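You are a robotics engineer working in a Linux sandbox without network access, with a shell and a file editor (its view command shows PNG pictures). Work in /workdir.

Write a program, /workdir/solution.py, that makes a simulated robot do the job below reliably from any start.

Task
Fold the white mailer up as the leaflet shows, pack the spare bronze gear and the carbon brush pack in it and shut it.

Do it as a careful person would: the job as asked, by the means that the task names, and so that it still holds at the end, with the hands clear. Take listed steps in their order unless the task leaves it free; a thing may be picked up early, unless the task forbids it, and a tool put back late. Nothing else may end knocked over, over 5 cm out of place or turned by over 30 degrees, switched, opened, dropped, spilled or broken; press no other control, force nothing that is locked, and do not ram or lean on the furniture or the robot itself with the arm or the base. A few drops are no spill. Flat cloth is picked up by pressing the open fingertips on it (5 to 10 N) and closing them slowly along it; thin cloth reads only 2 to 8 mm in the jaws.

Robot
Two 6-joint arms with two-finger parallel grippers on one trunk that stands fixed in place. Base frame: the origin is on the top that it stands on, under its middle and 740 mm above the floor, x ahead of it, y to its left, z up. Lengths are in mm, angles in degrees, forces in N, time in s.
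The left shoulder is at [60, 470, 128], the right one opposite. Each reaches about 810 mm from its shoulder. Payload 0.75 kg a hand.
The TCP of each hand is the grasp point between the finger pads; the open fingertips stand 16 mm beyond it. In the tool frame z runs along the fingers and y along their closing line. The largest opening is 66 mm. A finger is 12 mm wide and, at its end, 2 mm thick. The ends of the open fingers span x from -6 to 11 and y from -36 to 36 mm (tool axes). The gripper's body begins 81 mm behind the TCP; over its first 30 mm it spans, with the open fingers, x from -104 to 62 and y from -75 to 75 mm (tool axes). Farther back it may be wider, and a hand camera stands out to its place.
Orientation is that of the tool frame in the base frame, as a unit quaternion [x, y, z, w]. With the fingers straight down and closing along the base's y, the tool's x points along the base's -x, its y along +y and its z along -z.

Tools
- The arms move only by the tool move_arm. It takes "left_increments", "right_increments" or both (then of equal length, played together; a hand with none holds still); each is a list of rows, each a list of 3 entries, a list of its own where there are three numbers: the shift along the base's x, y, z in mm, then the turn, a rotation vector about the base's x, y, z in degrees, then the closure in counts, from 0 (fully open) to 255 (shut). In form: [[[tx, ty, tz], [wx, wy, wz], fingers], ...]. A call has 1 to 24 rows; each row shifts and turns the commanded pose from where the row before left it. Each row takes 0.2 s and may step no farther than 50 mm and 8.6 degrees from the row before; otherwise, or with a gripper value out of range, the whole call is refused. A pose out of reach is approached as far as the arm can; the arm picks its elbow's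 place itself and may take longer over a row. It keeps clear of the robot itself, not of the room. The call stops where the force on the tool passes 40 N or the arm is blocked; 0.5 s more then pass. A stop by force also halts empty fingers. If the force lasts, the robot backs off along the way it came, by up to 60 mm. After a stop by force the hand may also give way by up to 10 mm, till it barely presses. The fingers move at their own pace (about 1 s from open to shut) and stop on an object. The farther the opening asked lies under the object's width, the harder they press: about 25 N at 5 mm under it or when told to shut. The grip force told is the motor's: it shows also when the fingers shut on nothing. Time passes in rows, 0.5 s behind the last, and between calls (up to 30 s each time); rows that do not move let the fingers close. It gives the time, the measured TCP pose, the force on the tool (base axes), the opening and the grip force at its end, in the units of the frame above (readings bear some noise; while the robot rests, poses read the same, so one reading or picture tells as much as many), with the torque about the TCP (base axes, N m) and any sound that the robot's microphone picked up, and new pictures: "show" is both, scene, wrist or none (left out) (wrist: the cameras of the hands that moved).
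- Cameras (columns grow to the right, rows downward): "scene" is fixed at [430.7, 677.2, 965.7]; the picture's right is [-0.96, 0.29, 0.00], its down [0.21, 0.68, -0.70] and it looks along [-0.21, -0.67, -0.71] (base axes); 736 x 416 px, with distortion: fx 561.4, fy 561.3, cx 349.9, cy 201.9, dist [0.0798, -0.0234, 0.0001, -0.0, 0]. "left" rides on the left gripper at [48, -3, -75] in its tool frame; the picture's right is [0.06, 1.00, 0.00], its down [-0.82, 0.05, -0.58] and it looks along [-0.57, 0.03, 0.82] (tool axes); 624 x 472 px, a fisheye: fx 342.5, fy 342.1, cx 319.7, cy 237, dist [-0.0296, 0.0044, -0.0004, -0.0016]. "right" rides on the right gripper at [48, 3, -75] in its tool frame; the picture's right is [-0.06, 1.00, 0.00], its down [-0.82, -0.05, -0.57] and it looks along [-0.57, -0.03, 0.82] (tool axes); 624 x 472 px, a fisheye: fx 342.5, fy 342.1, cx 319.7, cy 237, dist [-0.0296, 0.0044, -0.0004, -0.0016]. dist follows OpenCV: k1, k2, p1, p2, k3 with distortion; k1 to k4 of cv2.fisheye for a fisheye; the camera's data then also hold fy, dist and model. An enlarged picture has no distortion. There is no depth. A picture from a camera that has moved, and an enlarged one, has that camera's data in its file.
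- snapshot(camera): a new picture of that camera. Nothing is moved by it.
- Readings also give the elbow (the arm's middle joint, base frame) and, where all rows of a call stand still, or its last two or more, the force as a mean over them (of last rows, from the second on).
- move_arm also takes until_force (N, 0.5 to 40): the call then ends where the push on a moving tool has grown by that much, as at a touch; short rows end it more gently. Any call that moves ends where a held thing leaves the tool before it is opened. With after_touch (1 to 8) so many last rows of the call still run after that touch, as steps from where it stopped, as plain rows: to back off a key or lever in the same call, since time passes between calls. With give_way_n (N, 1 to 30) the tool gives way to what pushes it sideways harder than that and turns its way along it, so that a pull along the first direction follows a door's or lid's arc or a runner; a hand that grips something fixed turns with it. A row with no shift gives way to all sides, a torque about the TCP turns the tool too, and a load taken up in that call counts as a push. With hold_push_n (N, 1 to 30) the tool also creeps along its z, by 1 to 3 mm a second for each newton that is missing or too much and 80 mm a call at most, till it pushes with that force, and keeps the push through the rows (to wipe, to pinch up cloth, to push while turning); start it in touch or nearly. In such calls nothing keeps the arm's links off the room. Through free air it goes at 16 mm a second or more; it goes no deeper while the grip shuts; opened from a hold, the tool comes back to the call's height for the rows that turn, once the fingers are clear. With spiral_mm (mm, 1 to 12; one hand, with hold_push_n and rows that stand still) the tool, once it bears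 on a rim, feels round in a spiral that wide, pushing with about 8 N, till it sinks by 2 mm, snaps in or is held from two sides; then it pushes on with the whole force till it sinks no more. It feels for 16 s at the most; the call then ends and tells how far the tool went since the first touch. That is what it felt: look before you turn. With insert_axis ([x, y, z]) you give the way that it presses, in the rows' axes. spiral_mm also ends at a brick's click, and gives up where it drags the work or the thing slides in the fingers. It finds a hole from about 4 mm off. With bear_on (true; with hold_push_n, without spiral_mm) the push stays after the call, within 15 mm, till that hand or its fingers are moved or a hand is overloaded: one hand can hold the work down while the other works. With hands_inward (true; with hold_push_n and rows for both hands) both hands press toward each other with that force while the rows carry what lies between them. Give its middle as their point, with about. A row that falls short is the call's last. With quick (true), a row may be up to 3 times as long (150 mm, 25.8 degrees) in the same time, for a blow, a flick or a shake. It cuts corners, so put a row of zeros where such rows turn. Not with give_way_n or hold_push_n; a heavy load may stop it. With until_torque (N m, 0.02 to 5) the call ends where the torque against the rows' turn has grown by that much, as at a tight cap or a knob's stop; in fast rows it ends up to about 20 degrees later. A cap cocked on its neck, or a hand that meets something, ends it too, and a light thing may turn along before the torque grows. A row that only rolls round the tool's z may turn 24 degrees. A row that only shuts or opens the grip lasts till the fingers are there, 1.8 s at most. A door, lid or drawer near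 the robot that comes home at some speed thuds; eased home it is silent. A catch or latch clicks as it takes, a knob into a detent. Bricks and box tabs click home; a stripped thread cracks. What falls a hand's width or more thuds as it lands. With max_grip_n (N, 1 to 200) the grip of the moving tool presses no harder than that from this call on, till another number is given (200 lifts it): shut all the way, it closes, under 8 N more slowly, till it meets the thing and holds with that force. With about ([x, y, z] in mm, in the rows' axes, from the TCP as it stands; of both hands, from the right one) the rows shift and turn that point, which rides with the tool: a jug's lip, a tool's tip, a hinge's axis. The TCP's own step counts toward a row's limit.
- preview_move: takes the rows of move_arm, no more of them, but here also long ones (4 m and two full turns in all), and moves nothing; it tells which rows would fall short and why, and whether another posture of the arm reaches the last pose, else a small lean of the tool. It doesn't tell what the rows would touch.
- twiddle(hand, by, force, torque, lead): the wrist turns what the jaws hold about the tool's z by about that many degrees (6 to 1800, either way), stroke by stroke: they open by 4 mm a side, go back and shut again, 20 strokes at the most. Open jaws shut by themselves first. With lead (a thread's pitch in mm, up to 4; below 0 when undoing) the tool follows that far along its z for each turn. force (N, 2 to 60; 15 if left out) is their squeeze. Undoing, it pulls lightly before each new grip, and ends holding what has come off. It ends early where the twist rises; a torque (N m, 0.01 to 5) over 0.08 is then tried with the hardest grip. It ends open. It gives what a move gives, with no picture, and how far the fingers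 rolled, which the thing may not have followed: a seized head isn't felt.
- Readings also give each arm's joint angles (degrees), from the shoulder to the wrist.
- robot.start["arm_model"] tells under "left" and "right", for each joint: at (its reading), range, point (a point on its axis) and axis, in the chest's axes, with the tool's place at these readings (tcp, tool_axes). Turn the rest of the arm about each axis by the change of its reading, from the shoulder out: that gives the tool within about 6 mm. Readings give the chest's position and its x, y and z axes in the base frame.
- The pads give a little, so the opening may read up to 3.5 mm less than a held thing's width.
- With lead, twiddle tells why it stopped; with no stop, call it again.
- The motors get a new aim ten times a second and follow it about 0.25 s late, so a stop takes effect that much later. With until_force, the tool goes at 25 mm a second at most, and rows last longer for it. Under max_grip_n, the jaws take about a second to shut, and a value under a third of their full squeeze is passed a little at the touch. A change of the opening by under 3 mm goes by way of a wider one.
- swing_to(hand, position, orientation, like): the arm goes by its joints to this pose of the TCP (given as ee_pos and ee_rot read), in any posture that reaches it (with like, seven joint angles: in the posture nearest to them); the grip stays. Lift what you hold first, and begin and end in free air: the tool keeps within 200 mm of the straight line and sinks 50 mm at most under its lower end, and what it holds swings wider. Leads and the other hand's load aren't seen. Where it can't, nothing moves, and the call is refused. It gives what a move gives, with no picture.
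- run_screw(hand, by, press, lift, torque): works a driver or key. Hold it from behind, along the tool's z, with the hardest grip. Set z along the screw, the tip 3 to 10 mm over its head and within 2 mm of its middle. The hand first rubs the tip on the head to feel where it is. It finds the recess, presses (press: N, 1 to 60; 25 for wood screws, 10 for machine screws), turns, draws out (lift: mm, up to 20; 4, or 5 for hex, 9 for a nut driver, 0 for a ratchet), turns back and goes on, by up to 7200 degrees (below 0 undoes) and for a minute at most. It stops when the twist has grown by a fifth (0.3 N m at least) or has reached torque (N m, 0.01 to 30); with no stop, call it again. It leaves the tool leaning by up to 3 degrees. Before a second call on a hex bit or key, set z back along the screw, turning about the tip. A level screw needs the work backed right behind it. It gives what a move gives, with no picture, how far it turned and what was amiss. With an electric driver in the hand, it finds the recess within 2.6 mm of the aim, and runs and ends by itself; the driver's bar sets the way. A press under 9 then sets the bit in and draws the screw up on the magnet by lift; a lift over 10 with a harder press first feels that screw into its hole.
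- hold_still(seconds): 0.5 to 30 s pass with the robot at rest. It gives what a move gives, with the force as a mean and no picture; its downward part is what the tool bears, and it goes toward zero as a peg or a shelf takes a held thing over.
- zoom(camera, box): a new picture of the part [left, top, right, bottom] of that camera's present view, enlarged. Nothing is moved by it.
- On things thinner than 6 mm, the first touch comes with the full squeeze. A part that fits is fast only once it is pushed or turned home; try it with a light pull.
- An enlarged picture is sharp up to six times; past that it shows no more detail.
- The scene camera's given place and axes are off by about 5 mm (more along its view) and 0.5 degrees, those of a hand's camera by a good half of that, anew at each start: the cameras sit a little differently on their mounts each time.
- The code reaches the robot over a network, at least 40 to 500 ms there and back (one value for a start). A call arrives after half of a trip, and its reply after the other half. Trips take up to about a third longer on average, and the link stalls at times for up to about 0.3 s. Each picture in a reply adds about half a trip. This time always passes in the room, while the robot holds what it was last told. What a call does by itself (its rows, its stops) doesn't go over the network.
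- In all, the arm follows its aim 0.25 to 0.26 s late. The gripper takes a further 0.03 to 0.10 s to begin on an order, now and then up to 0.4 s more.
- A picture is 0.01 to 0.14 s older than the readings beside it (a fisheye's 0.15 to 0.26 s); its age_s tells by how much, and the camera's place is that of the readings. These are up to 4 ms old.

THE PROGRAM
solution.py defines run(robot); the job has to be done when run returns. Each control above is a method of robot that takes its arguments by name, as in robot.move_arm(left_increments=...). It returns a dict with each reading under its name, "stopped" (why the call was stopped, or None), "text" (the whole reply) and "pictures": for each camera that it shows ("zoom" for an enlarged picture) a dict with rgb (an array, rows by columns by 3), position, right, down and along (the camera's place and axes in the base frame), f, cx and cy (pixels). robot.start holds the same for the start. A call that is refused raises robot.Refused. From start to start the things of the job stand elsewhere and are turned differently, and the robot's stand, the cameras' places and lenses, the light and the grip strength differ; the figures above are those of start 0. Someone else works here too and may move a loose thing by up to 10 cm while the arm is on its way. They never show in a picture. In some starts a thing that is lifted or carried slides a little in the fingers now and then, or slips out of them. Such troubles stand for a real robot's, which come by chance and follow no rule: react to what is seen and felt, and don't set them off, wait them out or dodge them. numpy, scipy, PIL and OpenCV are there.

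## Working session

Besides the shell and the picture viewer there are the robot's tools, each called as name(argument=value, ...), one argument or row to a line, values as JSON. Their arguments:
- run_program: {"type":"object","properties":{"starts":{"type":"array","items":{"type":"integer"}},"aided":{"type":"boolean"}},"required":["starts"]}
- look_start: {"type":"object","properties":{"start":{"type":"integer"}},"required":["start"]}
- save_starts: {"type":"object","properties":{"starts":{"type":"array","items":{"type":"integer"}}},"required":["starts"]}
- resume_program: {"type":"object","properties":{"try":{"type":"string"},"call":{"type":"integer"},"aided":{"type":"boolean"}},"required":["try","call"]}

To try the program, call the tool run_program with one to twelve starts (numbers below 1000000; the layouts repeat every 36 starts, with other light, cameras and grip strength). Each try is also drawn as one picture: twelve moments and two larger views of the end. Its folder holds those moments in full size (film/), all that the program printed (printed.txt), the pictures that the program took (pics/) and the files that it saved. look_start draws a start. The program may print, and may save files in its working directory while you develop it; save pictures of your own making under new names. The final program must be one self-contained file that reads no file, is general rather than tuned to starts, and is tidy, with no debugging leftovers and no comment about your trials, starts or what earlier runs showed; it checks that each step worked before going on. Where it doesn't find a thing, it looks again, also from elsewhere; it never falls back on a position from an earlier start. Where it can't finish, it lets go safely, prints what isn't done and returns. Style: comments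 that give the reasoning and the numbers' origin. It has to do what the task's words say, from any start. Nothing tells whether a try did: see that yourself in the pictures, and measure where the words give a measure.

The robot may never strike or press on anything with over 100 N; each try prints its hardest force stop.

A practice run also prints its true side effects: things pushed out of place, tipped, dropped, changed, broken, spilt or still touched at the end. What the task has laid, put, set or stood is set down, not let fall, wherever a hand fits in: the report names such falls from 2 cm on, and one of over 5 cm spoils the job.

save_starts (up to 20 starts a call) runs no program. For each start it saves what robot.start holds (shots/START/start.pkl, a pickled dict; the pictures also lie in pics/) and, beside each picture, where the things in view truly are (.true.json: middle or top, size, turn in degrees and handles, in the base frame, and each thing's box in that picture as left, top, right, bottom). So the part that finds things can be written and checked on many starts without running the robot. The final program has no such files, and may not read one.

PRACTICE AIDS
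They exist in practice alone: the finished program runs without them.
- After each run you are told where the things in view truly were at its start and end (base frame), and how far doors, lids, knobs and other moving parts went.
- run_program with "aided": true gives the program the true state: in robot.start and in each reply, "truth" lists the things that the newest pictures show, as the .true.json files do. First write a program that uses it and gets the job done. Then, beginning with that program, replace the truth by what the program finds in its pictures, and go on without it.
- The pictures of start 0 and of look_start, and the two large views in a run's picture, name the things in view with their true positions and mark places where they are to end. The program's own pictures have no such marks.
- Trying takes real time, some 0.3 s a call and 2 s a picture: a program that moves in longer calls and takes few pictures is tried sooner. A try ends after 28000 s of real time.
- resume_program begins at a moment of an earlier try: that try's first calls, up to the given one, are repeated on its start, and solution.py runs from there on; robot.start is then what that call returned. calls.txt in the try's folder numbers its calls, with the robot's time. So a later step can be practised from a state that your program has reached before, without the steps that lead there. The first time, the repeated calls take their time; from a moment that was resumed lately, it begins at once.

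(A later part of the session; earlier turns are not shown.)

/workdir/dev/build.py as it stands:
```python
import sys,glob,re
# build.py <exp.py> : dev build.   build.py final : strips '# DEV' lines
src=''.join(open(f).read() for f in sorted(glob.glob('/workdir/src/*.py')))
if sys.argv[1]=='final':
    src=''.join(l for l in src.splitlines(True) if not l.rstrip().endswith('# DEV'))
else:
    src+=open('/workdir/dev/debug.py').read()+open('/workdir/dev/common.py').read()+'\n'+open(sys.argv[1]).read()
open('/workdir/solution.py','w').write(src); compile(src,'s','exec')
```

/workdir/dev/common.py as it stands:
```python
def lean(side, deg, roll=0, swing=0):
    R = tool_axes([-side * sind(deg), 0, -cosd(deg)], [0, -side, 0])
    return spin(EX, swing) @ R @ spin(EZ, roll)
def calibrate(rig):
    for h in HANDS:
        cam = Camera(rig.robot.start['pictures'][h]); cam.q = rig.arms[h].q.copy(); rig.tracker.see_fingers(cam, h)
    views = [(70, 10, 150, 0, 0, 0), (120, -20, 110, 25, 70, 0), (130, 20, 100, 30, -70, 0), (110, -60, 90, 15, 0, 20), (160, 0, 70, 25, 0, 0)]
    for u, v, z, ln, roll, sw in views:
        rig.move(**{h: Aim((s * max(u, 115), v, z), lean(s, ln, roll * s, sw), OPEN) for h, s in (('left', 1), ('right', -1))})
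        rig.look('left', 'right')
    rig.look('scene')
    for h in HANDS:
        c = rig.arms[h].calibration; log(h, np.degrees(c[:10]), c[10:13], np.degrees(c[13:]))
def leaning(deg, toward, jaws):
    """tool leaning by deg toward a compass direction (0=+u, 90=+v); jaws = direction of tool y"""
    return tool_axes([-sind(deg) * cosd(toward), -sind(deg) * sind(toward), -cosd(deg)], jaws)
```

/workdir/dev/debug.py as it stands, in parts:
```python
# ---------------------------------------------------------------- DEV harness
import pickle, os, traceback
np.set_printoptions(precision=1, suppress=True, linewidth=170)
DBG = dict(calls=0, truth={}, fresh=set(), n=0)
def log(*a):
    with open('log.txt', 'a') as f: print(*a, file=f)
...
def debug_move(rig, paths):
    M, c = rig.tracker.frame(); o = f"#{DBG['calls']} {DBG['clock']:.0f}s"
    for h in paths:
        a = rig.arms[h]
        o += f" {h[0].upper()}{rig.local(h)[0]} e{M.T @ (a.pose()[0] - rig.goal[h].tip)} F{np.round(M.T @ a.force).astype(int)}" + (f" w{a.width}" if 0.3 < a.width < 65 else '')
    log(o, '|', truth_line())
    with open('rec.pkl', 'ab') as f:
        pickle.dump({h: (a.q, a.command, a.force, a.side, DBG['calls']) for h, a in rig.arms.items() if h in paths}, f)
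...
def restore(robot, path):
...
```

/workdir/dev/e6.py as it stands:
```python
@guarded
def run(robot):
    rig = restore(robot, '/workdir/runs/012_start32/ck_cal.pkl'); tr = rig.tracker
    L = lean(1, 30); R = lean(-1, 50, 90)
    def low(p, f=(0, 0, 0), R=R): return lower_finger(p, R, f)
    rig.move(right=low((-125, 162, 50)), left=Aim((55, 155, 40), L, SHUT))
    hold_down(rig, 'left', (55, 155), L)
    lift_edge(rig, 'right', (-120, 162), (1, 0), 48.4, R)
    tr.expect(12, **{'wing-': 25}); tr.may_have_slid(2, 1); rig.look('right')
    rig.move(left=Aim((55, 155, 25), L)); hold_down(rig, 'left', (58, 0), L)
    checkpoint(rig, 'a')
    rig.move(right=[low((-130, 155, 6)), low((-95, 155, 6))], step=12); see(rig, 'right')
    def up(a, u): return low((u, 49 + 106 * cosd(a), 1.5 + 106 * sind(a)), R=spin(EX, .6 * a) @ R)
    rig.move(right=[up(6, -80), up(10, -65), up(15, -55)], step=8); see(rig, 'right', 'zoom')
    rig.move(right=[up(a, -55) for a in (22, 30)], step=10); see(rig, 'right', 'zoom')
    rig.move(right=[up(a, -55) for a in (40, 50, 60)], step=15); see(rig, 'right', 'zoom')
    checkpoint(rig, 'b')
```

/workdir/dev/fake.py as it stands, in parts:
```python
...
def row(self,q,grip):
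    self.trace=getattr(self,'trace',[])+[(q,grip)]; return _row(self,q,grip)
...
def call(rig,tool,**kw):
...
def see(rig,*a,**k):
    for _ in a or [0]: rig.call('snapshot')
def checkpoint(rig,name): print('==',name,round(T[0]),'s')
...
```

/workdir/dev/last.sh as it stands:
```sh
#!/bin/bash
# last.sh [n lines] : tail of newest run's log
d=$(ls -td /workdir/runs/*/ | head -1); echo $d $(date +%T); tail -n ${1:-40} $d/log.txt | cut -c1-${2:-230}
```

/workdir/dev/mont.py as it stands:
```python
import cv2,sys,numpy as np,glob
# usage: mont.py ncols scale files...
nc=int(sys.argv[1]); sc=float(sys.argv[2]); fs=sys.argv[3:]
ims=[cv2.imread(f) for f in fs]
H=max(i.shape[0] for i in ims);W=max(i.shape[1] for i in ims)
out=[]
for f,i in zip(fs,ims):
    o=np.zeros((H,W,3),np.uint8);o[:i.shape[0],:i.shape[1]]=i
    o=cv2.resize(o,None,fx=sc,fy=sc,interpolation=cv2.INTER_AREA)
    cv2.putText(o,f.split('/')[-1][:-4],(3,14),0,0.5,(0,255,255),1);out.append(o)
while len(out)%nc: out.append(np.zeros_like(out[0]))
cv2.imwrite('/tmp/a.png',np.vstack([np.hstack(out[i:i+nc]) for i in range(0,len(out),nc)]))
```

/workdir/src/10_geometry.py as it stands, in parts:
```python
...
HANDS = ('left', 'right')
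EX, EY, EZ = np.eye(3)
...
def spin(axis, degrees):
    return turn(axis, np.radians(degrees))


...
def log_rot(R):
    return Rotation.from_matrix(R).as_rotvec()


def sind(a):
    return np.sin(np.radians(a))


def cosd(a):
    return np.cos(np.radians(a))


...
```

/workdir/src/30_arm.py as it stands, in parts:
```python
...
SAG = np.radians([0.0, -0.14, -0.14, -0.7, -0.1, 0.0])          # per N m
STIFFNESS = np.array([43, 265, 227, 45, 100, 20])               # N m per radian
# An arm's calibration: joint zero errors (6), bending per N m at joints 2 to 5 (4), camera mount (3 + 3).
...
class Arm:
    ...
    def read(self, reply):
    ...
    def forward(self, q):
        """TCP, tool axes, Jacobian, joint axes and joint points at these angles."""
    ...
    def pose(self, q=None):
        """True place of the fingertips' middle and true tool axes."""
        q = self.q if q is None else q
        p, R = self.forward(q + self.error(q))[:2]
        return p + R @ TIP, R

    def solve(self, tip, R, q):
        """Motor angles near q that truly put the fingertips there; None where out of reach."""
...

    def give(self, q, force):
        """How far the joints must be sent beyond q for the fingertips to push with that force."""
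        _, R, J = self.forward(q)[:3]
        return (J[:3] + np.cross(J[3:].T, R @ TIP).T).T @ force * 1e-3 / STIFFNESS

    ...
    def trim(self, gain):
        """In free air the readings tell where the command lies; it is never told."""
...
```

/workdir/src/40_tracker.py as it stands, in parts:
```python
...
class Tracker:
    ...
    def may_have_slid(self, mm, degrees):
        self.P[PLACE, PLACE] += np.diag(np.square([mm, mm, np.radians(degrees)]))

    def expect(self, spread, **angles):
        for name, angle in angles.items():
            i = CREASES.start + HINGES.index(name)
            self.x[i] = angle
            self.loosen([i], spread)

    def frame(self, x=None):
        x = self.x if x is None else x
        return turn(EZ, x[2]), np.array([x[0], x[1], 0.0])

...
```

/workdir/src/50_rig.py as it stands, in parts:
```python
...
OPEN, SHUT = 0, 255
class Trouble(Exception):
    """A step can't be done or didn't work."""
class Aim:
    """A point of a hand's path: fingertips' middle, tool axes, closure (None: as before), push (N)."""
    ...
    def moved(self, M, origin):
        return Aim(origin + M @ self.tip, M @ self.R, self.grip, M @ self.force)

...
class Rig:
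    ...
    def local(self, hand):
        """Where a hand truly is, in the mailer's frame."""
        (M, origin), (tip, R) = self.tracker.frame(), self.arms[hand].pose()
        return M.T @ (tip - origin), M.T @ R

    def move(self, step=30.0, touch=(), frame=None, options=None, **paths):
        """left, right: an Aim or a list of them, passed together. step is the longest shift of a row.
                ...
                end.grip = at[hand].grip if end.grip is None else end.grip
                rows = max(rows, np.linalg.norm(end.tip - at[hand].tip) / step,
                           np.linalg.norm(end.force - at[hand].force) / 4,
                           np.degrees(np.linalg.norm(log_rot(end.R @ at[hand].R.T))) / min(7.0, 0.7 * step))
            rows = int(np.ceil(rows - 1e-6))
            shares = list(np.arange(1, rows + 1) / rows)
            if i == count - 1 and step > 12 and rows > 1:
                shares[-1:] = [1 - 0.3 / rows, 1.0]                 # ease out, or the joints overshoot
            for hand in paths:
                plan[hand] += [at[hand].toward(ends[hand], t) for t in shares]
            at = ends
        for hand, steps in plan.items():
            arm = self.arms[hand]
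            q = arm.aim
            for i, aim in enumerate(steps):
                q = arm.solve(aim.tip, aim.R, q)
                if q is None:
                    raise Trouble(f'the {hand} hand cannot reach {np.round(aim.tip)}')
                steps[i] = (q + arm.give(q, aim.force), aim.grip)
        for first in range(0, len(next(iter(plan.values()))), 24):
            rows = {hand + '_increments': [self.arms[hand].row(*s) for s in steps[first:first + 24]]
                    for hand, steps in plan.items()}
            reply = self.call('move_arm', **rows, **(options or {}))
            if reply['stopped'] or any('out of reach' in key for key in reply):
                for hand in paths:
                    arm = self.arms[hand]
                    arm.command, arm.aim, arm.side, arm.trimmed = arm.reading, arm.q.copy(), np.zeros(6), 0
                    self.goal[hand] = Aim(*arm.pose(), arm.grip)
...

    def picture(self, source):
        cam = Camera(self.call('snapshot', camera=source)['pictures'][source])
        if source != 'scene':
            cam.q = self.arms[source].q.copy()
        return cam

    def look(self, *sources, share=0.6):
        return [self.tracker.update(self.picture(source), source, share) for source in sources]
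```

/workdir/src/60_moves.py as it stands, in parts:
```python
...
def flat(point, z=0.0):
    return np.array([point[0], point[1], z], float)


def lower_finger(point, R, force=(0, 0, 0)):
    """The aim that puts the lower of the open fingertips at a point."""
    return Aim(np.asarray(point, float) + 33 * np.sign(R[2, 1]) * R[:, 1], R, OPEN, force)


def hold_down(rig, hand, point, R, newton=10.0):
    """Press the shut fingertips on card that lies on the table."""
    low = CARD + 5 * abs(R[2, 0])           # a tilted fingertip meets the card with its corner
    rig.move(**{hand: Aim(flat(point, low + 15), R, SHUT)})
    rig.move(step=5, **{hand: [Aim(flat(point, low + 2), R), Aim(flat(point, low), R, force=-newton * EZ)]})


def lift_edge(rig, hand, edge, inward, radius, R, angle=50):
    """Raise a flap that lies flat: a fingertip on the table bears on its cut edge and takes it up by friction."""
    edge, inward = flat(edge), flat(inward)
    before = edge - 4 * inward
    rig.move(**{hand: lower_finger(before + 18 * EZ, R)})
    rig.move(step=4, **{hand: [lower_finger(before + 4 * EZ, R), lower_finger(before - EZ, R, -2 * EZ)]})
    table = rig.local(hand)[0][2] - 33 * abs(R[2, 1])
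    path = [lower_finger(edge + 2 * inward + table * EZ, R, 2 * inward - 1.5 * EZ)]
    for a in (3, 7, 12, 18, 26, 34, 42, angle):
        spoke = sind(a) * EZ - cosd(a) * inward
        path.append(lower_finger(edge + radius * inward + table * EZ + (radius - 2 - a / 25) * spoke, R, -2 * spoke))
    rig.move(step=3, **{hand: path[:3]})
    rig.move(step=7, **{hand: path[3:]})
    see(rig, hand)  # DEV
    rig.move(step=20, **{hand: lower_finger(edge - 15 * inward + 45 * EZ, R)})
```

View /tmp/a.png

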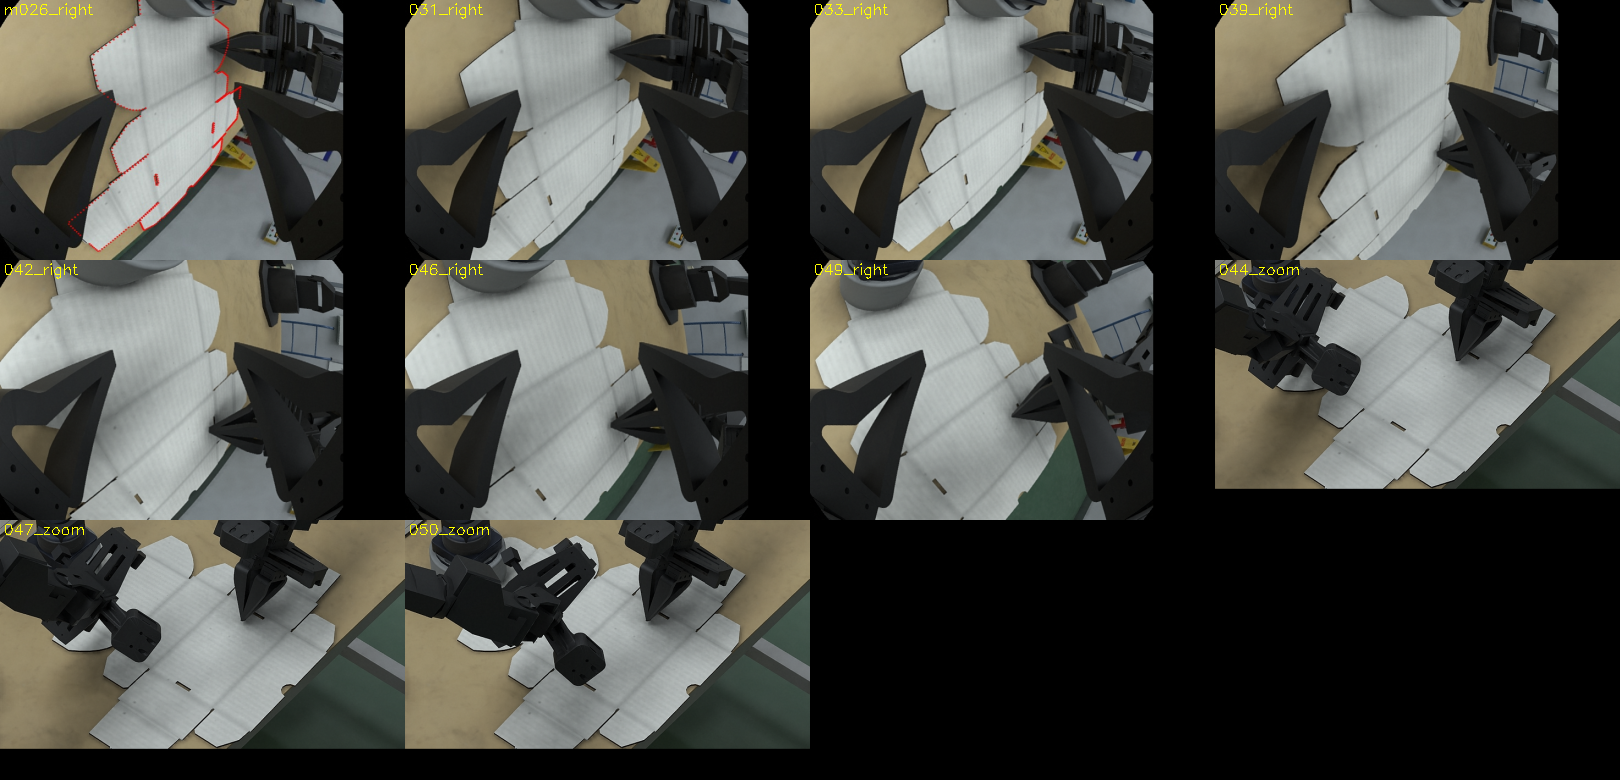

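```bash
cd /workdir
python3 - <<'E'
s=open('src/50_rig.py').read()
s=s.replace('''                for hand in paths:
                    arm = self.arms[hand]
                    arm.command''','''                for hand, arm in self.arms.items():     # a stop sets both commands to where the hands are
                    arm.command''')
s=s.replace('''    def picture(''','''    def grip(self, hand, closure, newton=200, rows=1):
        """Move the jaws alone; returns the opening."""
        self.arms[hand].grip = self.goal[hand].grip = closure
        self.call('move_arm', max_grip_n=newton, **{hand + '_increments': [[[0] * 3, [0] * 3, closure]] * rows})
        debug_move(self, [hand])  # DEV
        return self.arms[hand].width

    def ease(self, hand):
        """Stop pressing without moving: the command goes to where the joints stand."""
        arm = self.arms[hand]
        arm.aim, arm.side = arm.q.copy(), np.zeros(6)
        self.goal[hand] = Aim(*arm.pose(), arm.grip)
        self.call('move_arm', **{hand + '_increments': [arm.row(arm.q, arm.grip)]})
        debug_move(self, [hand])  # DEV

    def picture(''')
open('src/50_rig.py','w').write(s)
s=open('src/60_moves.py').read()
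s=s[:s.index('def lift_edge')]+'''def lift_edge(rig, hand, edge, inward, radius, R, angle=50):
    """Raise a flap that lies flat: a fingertip on the table bears on its cut edge and takes it up by friction."""
    edge, inward = flat(edge), flat(inward)
    before = edge - 4 * inward
    rig.move(**{hand: lower_finger(before + 15 * EZ, R)})
    rig.move(step=3, touch=[hand], **{hand: [lower_finger(before + 3 * EZ, R), lower_finger(before - 1.5 * EZ, R)]})
    rig.ease(hand)
    rig.grip(hand, SHUT, 5)
    tip = rig.local(hand)[0]
    for z in (4, 10, 20, radius * sind(angle) - 5):
        rig.move(step=4, touch=[hand], **{hand: Aim(tip + z * EZ, R)})
        see(rig, hand)  # DEV
    rig.grip(hand, OPEN)
'''
open('src/60_moves.py','w').write(s)
s=open('dev/e6.py').read()
s=s.replace("R = lean(-1, 50, 90)","R = lean(-1, 50, 90); V = lean(-1, 15, 90)")
s=s.replace("right=low((-125, 162, 50))","right=low((-125, 162, 50), R=V)").replace("48.4, R)","48.4, V)").replace("(55, 155","(65, 155").replace("(55, 155","(65, 155")
s=s.replace("    checkpoint(rig, 'a')\n","    checkpoint(rig, 'a')\n    rig.move(right=low((-135, 155, 45)))\n")
open('dev/e6.py','w').write(s)
E
python3 dev/build.py dev/e6.py; python3 dev/fake.py
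```

```text
== a 28 s
#37  r jointstep -43
== b 42 s
time 42
```

resume_program(
  try="012_start32",
  call=16,
  aided=true,
)

```text
start 32: the program ran to its end; ended at 62 s after 33 calls; force stops 0; side effects: spares box is still touched; picture: runs/016_start32/film.png
truly, at the start (base frame, mm): white mailer middle [247.0, 25.0, 2.0], turned 93.0 degrees; spare bronze gear middle [277.0, -340.0, 8.0], turned -72.0 degrees; white mailer inside top [243.0, 25.0, 3.0], turned 93.0 degrees; carbon brush pack middle [60.0, -215.0, 9.0], turned 138.0 degrees; white mailer front wall middle [325.0, 29.0, 2.0], turned to 0.0 degrees (shut 90.0, open 0.0); white mailer left front ear middle [329.0, -72.0, 2.0], turned to -0.0 degrees (shut 90.0, open 0.0); white mailer left outer wall middle [253.0, -87.0, 2.0], turned to -0.0 degrees (shut 90.0, open 0.0); white mailer left wall top middle [254.0, -119.0, 2.0], turned to -0.0 degrees (shut 90.0, open 0.0); white mailer back wall middle [169.0, 22.0, 2.0], turned to -0.0 degrees (shut 90.0, open 0.0); white mailer left back ear middle [176.0, -79.0, 2.0], turned to 0.0 degrees (shut 90.0, open 0.0); white mailer left inner wall middle [256.0, -151.0, 2.0], turned to -0.0 degrees (shut 90.0, open 0.0); white mailer right front ear middle [319.0, 130.0, 2.0], turned to -0.0 degrees (shut 90.0, open 0.0); white mailer right outer wall middle [242.0, 138.0, 2.0], turned to -0.0 degrees (shut 90.0, open 0.0); white mailer right back ear middle [166.0, 123.0, 2.0], turned to 0.0 degrees (shut 90.0, open 0.0); white mailer right wall top middle [240.0, 170.0, 2.0], turned to -0.0 degrees (shut 90.0, open 0.0); white mailer lid middle [93.0, 18.0, 2.0], turned to -0.0 degrees (shut 90.0, open 0.0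)
truly, at the end (base frame, mm): white mailer middle [247.0, 26.0, 2.0], turned 92.0 degrees; spare bronze gear middle [277.0, -340.0, 8.0], turned -72.0 degrees; white mailer inside top [243.0, 26.0, 3.0], turned 92.0 degrees; carbon brush pack middle [60.0, -215.0, 9.0], turned 138.0 degrees; white mailer right outer wall middle [242.0, 139.0, 2.0], turned to 0.0 degrees (shut 90.0, open 0.0); white mailer right wall top middle [241.0, 171.0, 2.0], turned to -0.0 degrees (shut 90.0, open 0.0); white mailer right back ear middle [166.0, 124.0, 2.0], turned to 0.2 degrees (shut 90.0, open 0.0); white mailer right front ear middle [319.0, 131.0, 2.0], turned to 0.0 degrees (shut 90.0, open 0.0); white mailer back wall middle [169.0, 23.0, 2.0], turned to 0.0 degrees (shut 90.0, open 0.0); white mailer front wall middle [325.0, 30.0, 2.0], turned to 0.0 degrees (shut 90.0, open 0.0); white mailer right inner wall middle [239.0, 202.0, 2.0], turned to -0.0 degrees (shut 90.0, open 0.0); white mailer left back ear middle [175.0, -78.0, 2.0], turned to -0.0 degrees (shut 90.0, open 0.0); white mailer left lid wing middle [97.0, -73.0, 2.0], turned to 0.6 degrees (shut 90.0, open 0.0); white mailer lid middle [93.0, 19.0, 2.0], turned to -0.0 degrees (shut 90.0, open 0.0); white mailer right lid wing middle [89.0, 112.0, 2.0], turned to 0.2 degrees (shut 90.0, open 0.0); white mailer left outer wall middle [252.0, -86.0, 2.0], turned to -0.0 degrees (shut 90.0, open 0.0)
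truly, parts that move: white mailer front wall turns from 90 (shut) to 0 (open) degrees: 0 at the start, 0 to 0 on the way, 0 at the end; white mailer left front ear turns from 90 (shut) to 0 (open) degrees: -0 at the start, -0 to -0 on the way, -0 at the end; white mailer left outer wall turns from 90 (shut) to 0 (open) degrees: -0 at the start, -0 to -0 on the way, -0 at the end; white mailer left wall top turns from 90 (shut) to 0 (open) degrees: -0 at the start, -0 to -0 on the way, -0 at the end; white mailer back wall turns from 90 (shut) to 0 (open) degrees: -0 at the start, -0 to -0 on the way, 0 at the end; white mailer left back ear turns from 90 (shut) to 0 (open) degrees: 0 at the start, 0 to 0 on the way, -0 at the end; white mailer left inner wall turns from 90 (shut) to 0 (open) degrees: -0 at the start, -0 to -0 on the way, -0 at the end; white mailer right front ear turns from 90 (shut) to 0 (open) degrees: -0 at the start, -0 to -0 on the way, 0 at the end
```

```bash
cd /workdir; dev/last.sh 50 160 | grep -v "see zoom";  d=$(ls -td runs/*/ | head -1); python3 dev/mont.py 4 0.5 $d/m*.jpg $(ls $d/pics/*right.png | sed -n '1p;3p;4p;6p;7p;9p') $(ls $d/pics/*zoom.png | tail -1)
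```

```text
/workdir/runs/016_start32/ 09:35:54
#17 24s R[-94.3 162.2  56.9] e[-1.2  0.2 -1.6] F[-8  2  1] L[ 65.2 155.9  38.5] e[ 0.2  0.9 -1.5] F[8 0 1] | M(247,25,2) y93 t0
#18 25s L[ 65.9 155.3  19.7] e[ 0.9  0.3 -0.8] F[-1  0  5] | M(247,25,2) y93 t0
#19 26s L[ 66.5 155.4   4.4] e[ 1.5  0.4 -1.1] F[ 1  0 18] | M(247,25,2) y93 t0
#20 28s R[-92.6 162.5  22.9] e[-0.5  0.5 -0.7] F[2 0 5] | M(247,25,2) y93 t0
#21 29s R[-92.3 161.    8.4] e[-0.2 -1.   1.3] F[ 1 -1 14] | M(247,25,2) y93 t0
#22 30s R[-92.4 160.8   8.5] e[-0.1 -0.1  0.1] F[ 3  0 -1] | M(247,25,2) y93 t0
#23 36s R[-98.6 160.7   5.6] e[-6.2 -0.3 -2.8] F[-6 -1  1] w44.8 | M(247,25,2) y93 t0
#24 38s R[-105.   158.5    5.4] e[-6.4 -2.2 -4.2] F[ 3 -1 -4] w31.7 | M(247,25,2) y93 t0
#25 see right | M(247,25,2) y93 t0
#26 40s R[-97.5 157.9  16.3] e[ 1.  -2.8  0.7] F[ 1  0 -7] w16.3 | M(247,25,2) y93 t0
#27 see right | M(247,25,2) y93 t0
#28 41s R[-98.2 158.5  25.5] e[ 0.4 -2.2 -0.1] F[ 1  0 -8] | M(247,25,2) y93 t0
#29 see right | M(247,25,2) y93 t0
#30 42s R[-97.7 158.6  39. ] e[ 0.8 -2.1  1.4] F[ 1  0 -7] | M(247,25,2) y93 t0
#31 see right | M(247,25,2) y93 t0
#32 45s R[-98.8 158.7  38.9] e[-0.2 -2.   1.2] F[-2  0 -2] | M(247,25,2) y93 t0
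#33 match right 248/250 ok (248.5,26.8) y92.6 sd[1.3 1.6] w-=3~2 | M(247,25,2) y93 t0
#34 47s L[ 63.6 154.6  25.3] e[-1.4 -0.4  0.3] F[-1  0 -9] | M(247,26,2) y92 t0
#35 49s L[57.1 -0.6 19.6] e[-0.9 -0.6 -0.9] F[7 5 0] | M(247,26,2) y92 t0
#36 51s L[58.7  1.1  5.2] e[ 0.7  1.1 -0.3] F[-3 -2 16] | M(247,26,2) y92 t0
== checkpoint a call 36
#37 53s R[-113.1  154.7   71.3] e[ 0.7 -0.3  1.1] F[ 9 -2 -2] | M(247,26,2) y92 t0
#38 55s R[-72.6 155.3  30.4] e[ 1.2  0.3 -0.9] F[-7  0  3] | M(247,26,2) y92 t0
#39 see right | M(247,26,2) y92 t0
#40 57s R[-33.8 147.3  54. ] e[ 0.  -0.1  0.1] F[-7  3  2] | M(247,26,2) y92 t0
#41 see right | M(247,26,2) y92 t0
#44 59s R[-34.1 133.2  78.5] e[-0.4  0.2 -0.1] F[ 1  0 -7] | M(247,26,2) y92 t0
#45 see right | M(247,26,2) y92 t0
#47 61s R[-34.5  87.5 112.5] e[-0.7  0.4 -1.2] F[-7  6  1] | M(247,26,2) y92 t0
#48 see right | M(247,26,2) y92 t0
== checkpoint b call 49
```

View /tmp/a.png

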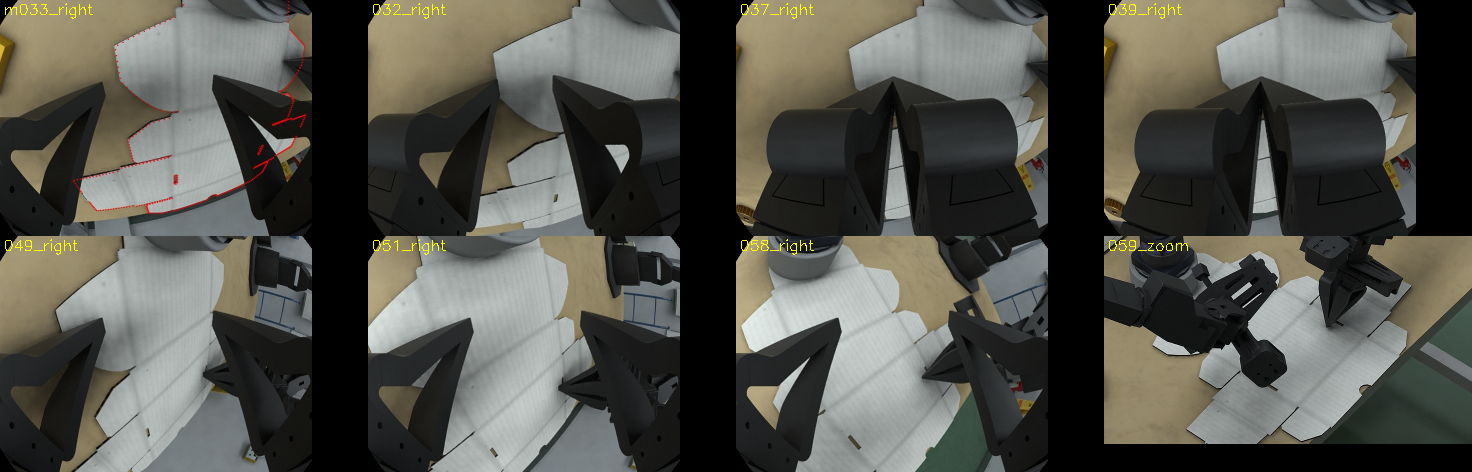

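```bash
cd /workdir; python3 - <<'E'
import cv2,numpy as np
def c(f,x,y):
    i=cv2.imread('runs/'+f+'_right.png')[y-45:y+45,x-45:x+45].astype(np.float32)
    return cv2.resize(np.uint8(255*(i/255)**.6),None,fx=3.4,fy=3.4,interpolation=cv2.INTER_CUBIC)
cv2.imwrite('/tmp/a.png',np.hstack([c('013_start32/pics/026',200,170),c('013_start32/pics/028',200,170),c('013_start32/pics/031',200,170),c('014_start32/pics/028',200,170),c('016_start32/pics/032',257,170)]))
E
```

```text
(no output)
```

View /tmp/a.png

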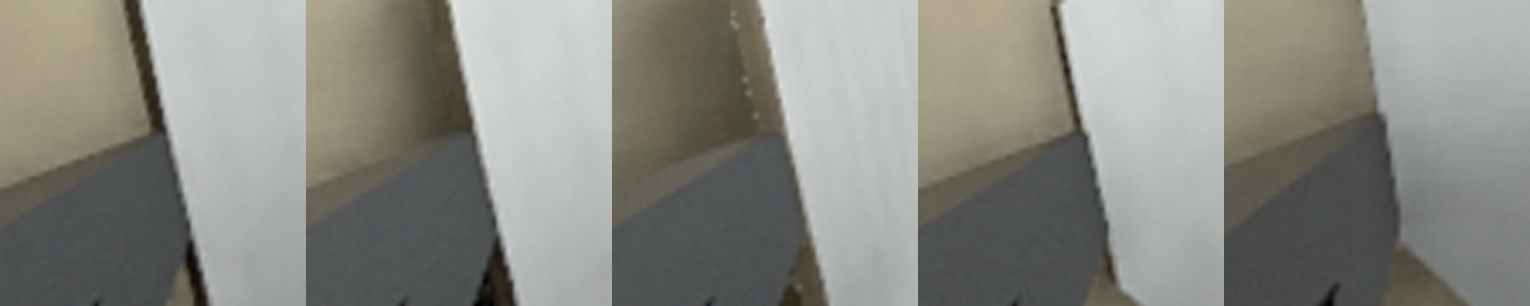

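```bash
cd /workdir
python3 - <<'E'
s=open('dev/debug.py').read()
s=s.replace("import pickle, os, traceback","import pickle, os, traceback, time\nT0 = time.time()")
s=s.replace("{DBG['clock']:.0f}s\"","{DBG['clock']:.0f}s/{time.time() - T0:.0f}\"")
open('dev/debug.py','w').write(s)
E
sed -i 's/STIFFNESS = np.array(\[43, 265, 227, 45, 100, 20\])/STIFFNESS = np.array([43, 265, 227, 25, 45, 15])/' src/30_arm.py
cat > dev/e7.py <<'E'
@guarded
def run(robot):
    rig = restore(robot, '/workdir/runs/012_start32/ck_cal.pkl'); tr = rig.tracker
    L = lean(1, 30)
    rig.move(right=lower_finger((-125, 162, 30), lean(-1, 15, 90)), left=Aim((65, 155, 30), L, SHUT))
    hold_down(rig, 'left', (65, 155), L, 8)
    for ln, push, ff, dz in ((15, 3, 0, 0), (15, 6, 0, -.5), (30, 2, 1, 0), (30, 4, 1, -.5), (45, 1, 2, 0), (45, 3, 2, 0), (56, 1, 2, .3), (56, 3, 2, 0)):
        R = lean(-1, ln, 90); log('--- lean', ln, push, ff, dz)
        def low(u, z, f=0): return lower_finger((u, 162, z), R, (f, 0, 0))
        rig.move(right=low(-124, 10), step=15)
        rig.move(right=[low(-124, 2), low(-124, -1)], step=3, touch=HANDS)
        z = rig.local('right')[0][2] - 33 * R[2, 1]
        rig.move(right=[low(-123, z + dz), low(-120 + push, z + dz, ff)], step=3, touch=HANDS)
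        tip = rig.local('right')[0] - 33 * R[:, 1]; log('   table', round(z, 1), 'tip', tip)
        rig.move(right=[low(-120 + push + .5, z + 4, ff), low(-120 + push + 1.5, z + 11, ff)], step=4, touch=HANDS)
        log('   tip', rig.local('right')[0] - 33 * R[:, 1]); see(rig, 'right')
        rig.move(right=low(-127, 14), step=15)
        t = DBG['truth']['white mailer']['centre']; tr.x[:2] = np.array(t[:2]) + [1.5, .8]
E
python3 dev/build.py dev/e7.py; python3 dev/fake.py 2>&1 | head -5; grep "match scene" runs/012_start32/log.txt
```

```text
#44  r jointstep -51, r J5 9
#56  r jointstep -20
#57  r rail-table 12
#58  r rail-table 12
#59  r rail-table 17
#16 match scene 314/339 ok (252.0,27.4) y92.6 sd[1.  1.3]  | M(247,25,2) y93 t0
```

```bash
cd /workdir; python3 - <<'E'
s=open('dev/e7.py').read()
s=s.replace("(45, 1, 2, 0), (45, 3, 2, 0), ","")
s=s.replace("        t = DBG['truth']['white mailer']['centre']; tr.x[:2] = np.array(t[:2]) + [1.5, .8]\n","")
s=s.replace("        rig.move(right=low(-124, 10), step=15)\n","        rig.move(right=low(-124, 14), step=15); tr.may_have_slid(1.5, .5); rig.look('right')\n")
open('dev/e7.py','w').write(s)
E
python3 dev/build.py dev/e7.py
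```

```text
(no output)
```

resume_program(
  try="012_start32",
  call=16,
  aided=true,
)

```text
start 32: the program ran to its end; ended at 69 s after 45 calls; force stops 0; side effects: spares box lid is still touched; spares box right dust is still touched; picture: runs/017_start32/film.png
truly, at the start (base frame, mm): white mailer middle [247.0, 25.0, 2.0], turned 93.0 degrees; spare bronze gear middle [277.0, -340.0, 8.0], turned -72.0 degrees; white mailer inside top [243.0, 25.0, 3.0], turned 93.0 degrees; carbon brush pack middle [60.0, -215.0, 9.0], turned 138.0 degrees; white mailer front wall middle [325.0, 29.0, 2.0], turned to 0.0 degrees (shut 90.0, open 0.0); white mailer left front ear middle [329.0, -72.0, 2.0], turned to -0.0 degrees (shut 90.0, open 0.0); white mailer left outer wall middle [253.0, -87.0, 2.0], turned to -0.0 degrees (shut 90.0, open 0.0); white mailer left wall top middle [254.0, -119.0, 2.0], turned to -0.0 degrees (shut 90.0, open 0.0); white mailer back wall middle [169.0, 22.0, 2.0], turned to -0.0 degrees (shut 90.0, open 0.0); white mailer left back ear middle [176.0, -79.0, 2.0], turned to 0.0 degrees (shut 90.0, open 0.0); white mailer left inner wall middle [256.0, -151.0, 2.0], turned to -0.0 degrees (shut 90.0, open 0.0); white mailer right front ear middle [319.0, 130.0, 2.0], turned to -0.0 degrees (shut 90.0, open 0.0); white mailer right outer wall middle [242.0, 138.0, 2.0], turned to -0.0 degrees (shut 90.0, open 0.0); white mailer right back ear middle [166.0, 123.0, 2.0], turned to 0.0 degrees (shut 90.0, open 0.0); white mailer right wall top middle [240.0, 170.0, 2.0], turned to -0.0 degrees (shut 90.0, open 0.0); white mailer lid middle [93.0, 18.0, 2.0], turned to -0.0 degrees (shut 90.0, open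 0.0)
truly, at the end (base frame, mm): white mailer middle [247.0, 26.0, 2.0], turned 93.0 degrees; spare bronze gear middle [277.0, -340.0, 8.0], turned -72.0 degrees; white mailer inside top [243.0, 25.0, 3.0], turned 93.0 degrees; carbon brush pack middle [60.0, -215.0, 9.0], turned 138.0 degrees; white mailer right lid wing middle [89.0, 112.0, 2.0], turned to 0.8 degrees (shut 90.0, open 0.0); white mailer left lid wing middle [97.0, -74.0, 2.0], turned to 0.1 degrees (shut 90.0, open 0.0); white mailer lid middle [93.0, 19.0, 2.0], turned to 0.1 degrees (shut 90.0, open 0.0); white mailer right back ear middle [166.0, 123.0, 2.0], turned to 0.9 degrees (shut 90.0, open 0.0); white mailer left back ear middle [175.0, -79.0, 2.0], turned to -0.0 degrees (shut 90.0, open 0.0); white mailer tuck flap middle [20.0, 15.0, 2.0], turned to 0.1 degrees (shut 90.0, open 0.0); white mailer back wall middle [169.0, 22.0, 2.0], turned to -0.1 degrees (shut 90.0, open 0.0); white mailer right outer wall middle [242.0, 138.0, 2.0], turned to 0.6 degrees (shut 90.0, open 0.0); white mailer left outer wall middle [252.0, -87.0, 2.0], turned to -0.0 degrees (shut 90.0, open 0.0); white mailer left wall top middle [254.0, -119.0, 2.0], turned to -0.0 degrees (shut 90.0, open 0.0); white mailer right wall top middle [240.0, 170.0, 2.0], turned to -0.0 degrees (shut 90.0, open 0.0); white mailer left inner wall middle [255.0, -151.0, 2.0], turned to -0.0 degrees (shut 90.0, open 0.0)
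truly, parts that move: white mailer front wall turns from 90 (shut) to 0 (open) degrees: 0 at the start, 0 to 0 on the way, 0 at the end; white mailer left front ear turns from 90 (shut) to 0 (open) degrees: -0 at the start, -0 to -0 on the way, -0 at the end; white mailer left outer wall turns from 90 (shut) to 0 (open) degrees: -0 at the start, -0.1 to -0 on the way, -0 at the end; white mailer left wall top turns from 90 (shut) to 0 (open) degrees: -0 at the start, -0 to -0 on the way, -0 at the end; white mailer back wall turns from 90 (shut) to 0 (open) degrees: -0 at the start, -0.1 to -0 on the way, -0.1 at the end; white mailer left back ear turns from 90 (shut) to 0 (open) degrees: 0 at the start, 0 to 0 on the way, -0 at the end; white mailer left inner wall turns from 90 (shut) to 0 (open) degrees: -0 at the start, -0 to -0 on the way, -0 at the end; white mailer right front ear turns from 90 (shut) to 0 (open) degrees: -0 at the start, -0 to -0 on the way, -0 at the end
```

```bash
cd /workdir; dev/last.sh 80 160 | grep -E "^---|table|tip|see|match|stop|runs" | cut -c1-110; dev/last.sh 9 100
```

```text
/workdir/runs/017_start32/ 09:41:19
--- lean 15 3 0 0
#21 match right 235/244 ok (248.9,26.3) y92.6 sd[1.3 1.5]  | M(247,25,2) y93 t0
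   table 0.3 tip [-120.6  161.1   -0.1]
   tip [-120.   161.1    6.7]
#25 see right | M(247,25,2) y93 t0 w-=7
--- lean 15 6 0 -0.5
#28 match right 242/245 ok (248.0,26.9) y92.8 sd[1.3 1.6]  | M(247,25,2) y93 t0
   table 0.4 tip [-120.3  161.1    0. ]
   tip [-120.   161.2    6.6]
#32 see right | M(247,25,2) y93 t0 w-=7
--- lean 30 2 1 0
#35 match right 231/242 ok (248.6,26.1) y92.6 sd[1.3 1.6]  | M(247,25,2) y93 t0
   table 1.0 tip [-120.4  162.4    2.5]
   tip [-119.6  162.6    9.9]
#39 see right | M(247,25,2) y93 t0 w-=7
--- lean 30 4 1 -0.5
#42 match right 238/246 ok (248.0,27.8) y92.7 sd[1.3 1.6]  | M(247,25,2) y93 t0
   table 1.4 tip [-121.1  161.5    0.8]
   tip [-120.6  162.1    6.5]
#46 see right | M(247,26,2) y93 t0 w-=7
--- lean 56 1 2 0.3
#49 match right 241/263 ok (250.1,25.3) y92.1 sd[1.4 1.7]  | M(247,26,2) y93 t0
   table 7.7 tip [-115.5  160.    18.4]
   tip [-113.6  160.1   32. ]
#53 see right | M(247,26,2) y93 t0
--- lean 56 3 2 0
#56 match right 318/342 ok (247.5,27.6) y92.5 sd[1.4 1.5]  | M(247,26,2) y93 t0
   table 1.8 tip [-122.1  160.9    1.5]
   tip [-120.9  160.8    6.9]
#60 see right | M(247,26,2) y93 t0 w-=6
/workdir/runs/017_start32/ 09:41:19
#55 63s/137 R[-105.4  162.9   44.4] e[0.2 0.9 3. ] F[-8  0  4] | M(247,26,2) y93 t0
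#56 match right 318/342 ok (247.5,27.6) y92.5 sd[1.4 1.5]  | M(247,26,2) y93 t0
#57 65s/145 R[-105.7  161.    29.1] e[-0.2 -1.   2.8] F[-9  0 16] | M(247,26,2) y93 t0
#58 66s/148 R[-103.7  160.9   28.9] e[-5.1 -1.1 -0.3] F[-33   3  19] | M(247,26,2) y93 t0
   table 1.8 tip [-122.1  160.9    1.5]
#59 68s/153 R[-102.4  160.8   34.2] e[-5.4 -1.2 -5.9] F[-12  -1 -12] | M(247,26,2) y93 t0 w-=6
   tip [-120.9  160.8    6.9]
#60 see right | M(247,26,2) y93 t0 w-=6
#61 69s/158 R[-108.1  160.7   42.2] e[ 0.5 -1.3  0.8] F[ 8 -1 -5] | M(247,26,2) y93 t0
```

```bash
cd /workdir
python3 - <<'E'
s=open('src/60_moves.py').read()
s=s[:s.index('def lift_edge')]+'''def lift_edge(rig, hand, edge, inward, radius, R, angle=50):
    """Raise a flap that lies flat: a fingertip on the table bears on its cut edge and takes it up by friction."""
    edge, inward = flat(edge), flat(inward)
    before = edge - 4 * inward
    rig.move(**{hand: lower_finger(before + 14 * EZ, R)})
    rig.tracker.may_have_slid(1.5, .5)
    rig.look(hand)
    rig.move(step=4, touch=[hand], **{hand: [lower_finger(before + z * EZ, R) for z in (3, 1, -1)]})
    table = rig.local(hand)[0][2] - 33 * abs(R[2, 1])
    path = [lower_finger(edge + d * inward + table * EZ, R) for d in (-1, 2, 4)]
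    for a in (4, 9, 15, 22, 29, 36, 43, angle):
        spoke = sind(a) * EZ - cosd(a) * inward
        path.append(lower_finger(edge + radius * inward + table * EZ + (radius - 4 + a / 30) * spoke, R))
    rig.move(step=8, touch=[hand], **{hand: path})
    see(rig, hand)  # DEV
    rig.move(step=20, **{hand: lower_finger(edge - 12 * inward + 45 * EZ, R)})
'''
open('src/60_moves.py','w').write(s)
E
cat > dev/e6.py <<'E'
@guarded
def run(robot):
    rig = restore(robot, '/workdir/runs/012_start32/ck_cal.pkl'); tr = rig.tracker
    L = lean(1, 30); V = lean(-1, 15, 90)
    rig.move(right=lower_finger((-125, 162, 30), V), left=Aim((60, 155, 30), L, SHUT))
    hold_down(rig, 'left', (60, 155), L, 8)
    lift_edge(rig, 'right', (-120, 162), (1, 0), 48.4, V)
    tr.expect(12, **{'wing-': 25}); tr.may_have_slid(2, 1); rig.look('right')
    rig.move(left=Aim((60, 155, 25), L)); hold_down(rig, 'left', (58, 0), L)
    checkpoint(rig, 'a')
    def up(a, u, ln, yaw, z=1.5): return lower_finger((u, 49 + 106 * cosd(a), z + 106 * sind(a)), spin(EX, a) @ spin(EZ, yaw) @ lean(-1, ln, 90)) if a < 50 else Aim(spin(EX, a) @ (np.array([u, 106, 0]) + 33 * (spin(EZ, yaw) @ lean(-1, ln, 90))[:, 1]) + [0, 49, 1.5], spin(EX, a) @ spin(EZ, yaw) @ lean(-1, ln, 90))
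    rig.move(right=[up(0, -132, 20, 30, 40), up(0, -128, 50, 30, 20), up(0, -120, 50, 30, 5)])
    rig.move(right=[up(0, -95, 50, 30, 5), up(6, -82, 52, 30), up(10, -68, 56, 30), up(15, -55, 62, 30)], step=10); see(rig, 'right')
    rig.move(right=[up(22, -55, 68, 25), up(30, -55, 72, 20)], step=12); see(rig, 'right', 'zoom')
    rig.move(right=[up(45, -55, 78, 15), up(60, -55, 82, 10)], step=20); see(rig, 'right', 'zoom')
    rig.move(right=[up(75, -55, 86, 0), up(90, -55, 90, -10), up(105, -55, 90, -15)], step=20); see(rig, 'right', 'zoom')
    rig.move(right=[up(90, -55, 90, -10), up(80, -55, 90, -10)], step=20); see(rig, 'right', 'zoom')
    checkpoint(rig, 'b')
E
python3 dev/build.py dev/e6.py; python3 dev/fake.py
```

```text
== a 22 s
#31  r rail-table 14
#33  r rail-table 11
#36  r rail-table 18, r d405-table -8, r d405-o- -1, r d405-t- -1, r d405-i- -1
#39  r d405-table -7, r d405-o- -1, r d405-t- -1, r d405-i- -1
#42  r d405-table 10
== b 41 s
time 41
```

```bash
cd /workdir; sed -i 's/ln, 90)/ln, -90)/g; s/lean(-1, 15, 90)/lean(-1, 15, -90)/; s/+ 33 \* (spin/- 33 * (spin/' dev/e6.py; python3 dev/build.py dev/e6.py; python3 dev/fake.py
```

```text
== a 22 s
EXC
time 22
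0.1  162.    53.5] e[ 0. -0.  0.] F[ 8 -8 -2] | M(247,25,2) y93 t0
#27 16s/0 L[ 60. 155.  25.] e[ 0.  0. -0.] F[-7 -7 -1] | M(247,25,2) y93 t0
#28 17s/0 L[58.   0.  20.5] e[-0.  0.  0.] F[-7 -7 -1] | M(247,25,2) y93 t0
#29 20s/0 L[66.3  5.  -6.1] e[  8.3   5.  -11.6] F[-7 -7 -1] | M(247,25,2) y93 t0
Traceback (most recent call last):
  File "<string>", line 764, in run
  File "<string>", line 795, in run
  File "<string>", line 612, in move
Trouble: the right hand cannot reach [ 90. -88.  48.]
```

```bash
cd /workdir; python3 - <<'E'
s=open('src/30_arm.py').read()
s=s.replace('''    def give(self''','''    def posture(self, tip, R, wrist):
        """Motor angles for a pose with the wrist bent down (+1) or up (-1), whatever the present ones."""
        toward = tip - 200 * R[:, 2] - self.points[0]
        for roll in (0, 1.5, -1.5):
            for twist in (0, 1.5, -1.5):
                q = self.solve(tip, R, np.array([np.arctan2(toward[1], toward[0]), .2, 2, roll, wrist, twist]))
                if q is not None and q[4] * wrist > 0:
                    return q
        return None

    def give(self''')
open('src/30_arm.py','w').write(s)
s=open('src/50_rig.py').read()
old=s[s.index("        for first in range(0, len(next"):s.index("    def grip(")]
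new='''        return self.play(plan, at, touch, options)

    def swing(self, wrist=1, **aims):
        """Go by the joints through free air: this gets past the straight wrist, where poses don't tell the way."""
        M, origin = self.tracker.frame()
        aims = {hand: aim.moved(M, origin) for hand, aim in aims.items()}
        ends, rows = {}, 1
        for hand, aim in aims.items():
            arm = self.arms[hand]
            aim.grip = arm.grip if aim.grip is None else aim.grip
            ends[hand] = arm.posture(aim.tip, aim.R, wrist)
            if ends[hand] is None:
                raise Trouble(f'the {hand} hand cannot reach {np.round(aim.tip)}')
            way = [arm.forward(arm.aim + t * (ends[hand] - arm.aim)) for t in np.linspace(0, 1, 11)]
            for a, b in zip(way, way[1:]):
                rows = max(rows, np.linalg.norm(b[0] - a[0]) / 4, np.degrees(np.linalg.norm(log_rot(b[1] @ a[1].T))) / .75)
            rows = max(rows, np.degrees(np.abs(ends[hand] - arm.aim).max()) / 10)
        rows = int(np.ceil(rows))
        shares = [*np.arange(1, rows) / rows, 1 - .3 / rows, 1]
        plan = {hand: [(self.arms[hand].aim + t * (q - self.arms[hand].aim), aims[hand].grip) for t in shares]
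                for hand, q in ends.items()}
        return self.play(plan, aims)

    def play(self, plan, ends, touch=(), options=None):
        """Send joint paths as rows. False if the robot stopped on the way."""
        for first in range(0, len(next(iter(plan.values()))), 24):
            rows = {hand + '_increments': [self.arms[hand].row(*s) for s in steps[first:first + 24]]
                    for hand, steps in plan.items()}
            reply = self.call('move_arm', **rows, **(options or {}))
            if reply['stopped'] or any('out of reach' in key for key in reply):
                for hand, arm in self.arms.items():     # a stop sets both commands to where the hands are
                    arm.command, arm.aim, arm.side, arm.trimmed = arm.reading, arm.q.copy(), np.zeros(6), 0
                    self.goal[hand] = Aim(*arm.pose(), arm.grip)
                debug_move(self, plan)  # DEV
                return False
        for hand in plan:
            self.goal[hand] = ends[hand]
            if hand not in touch and not ends[hand].force.any():
                self.arms[hand].trim(0.6)
        debug_move(self, plan)  # DEV
        return True

'''
s=s.replace(old,new)
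open('src/50_rig.py','w').write(s)
s=open('dev/debug.py').read()
s=s.replace("(f\" w{a.width}\" if 0.3 < a.width < 65 else '')","(f\" w{a.width}\" if 0.3 < a.width < 65 else '') + (f' q{np.degrees(a.q[3:]).astype(int)}' if a.q[4] < .3 else '')")
open('dev/debug.py','w').write(s)
E
cat > dev/e6.py <<'E'
@guarded
def run(robot):
    rig = restore(robot, '/workdir/runs/012_start32/ck_cal.pkl'); tr = rig.tracker
    L = lean(1, 30); V = lean(-1, 15, 90)
    rig.move(right=lower_finger((-125, 162, 30), V), left=Aim((60, 155, 30), L, SHUT))
    hold_down(rig, 'left', (60, 155), L, 8)
    lift_edge(rig, 'right', (-120, 162), (1, 0), 48.4, V)
    tr.expect(12, **{'wing-': 25}); tr.may_have_slid(2, 1); rig.look('right')
    rig.move(left=Aim((60, 155, 25), L)); hold_down(rig, 'left', (58, 0), L)
    checkpoint(rig, 'a')
    def up(a, u, ln, yaw=0, z=0): return Aim(spin(EX, a) @ np.array([u, 110, z]) + [0, 49, 1.5], spin(EZ, yaw) @ lean(-1, ln), SHUT)
    rig.swing(-1, right=up(0, -135, 54, 0, 40))
    rig.move(right=[up(0, -125, 54, 0, 8), up(0, -102, 54, 0, 6)], step=12)
    rig.move(right=[up(8, -100, 58), up(15, -95, 68), up(20, -80, 76)], step=12); see(rig, 'right', 'zoom')
    rig.move(right=[up(25, -60, 80), up(35, -55, 85, 0, -5)], step=12); see(rig, 'right', 'zoom')
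    rig.move(right=[up(45, -55, 90, -10, -5), up(60, -55, 90, -20, -5)], step=20); see(rig, 'zoom')
    rig.move(right=[up(a, -55, 90, -25, -3) for a in (75, 90, 105)], step=20); see(rig, 'zoom')
    rig.move(right=[up(a, -55, 90, -25, -3) for a in (90, 75)], step=20); see(rig, 'right', 'zoom')
    checkpoint(rig, 'b')
E
python3 dev/build.py dev/e6.py; python3 dev/fake.py; grep -o "q\[.*\]" /tmp/log.txt | tr '\n' ' '
```

```text
== a 22 s
#30  r J5 1
#31  r cam-table 9
#32  r cam-table 2
#35  r cam-table 3
#38  r cam-table 12
== b 41 s
time 41
q[  7  15 -11] q[  9  13 -13] q[  6  16 -11] q[-33 -25  18] q[-23 -31   9] q[-19 -65   3] q[-20 -74   3] q[ 10 -75  -2] q[  0 -68   0] q[ 13 -71  -4] 
```

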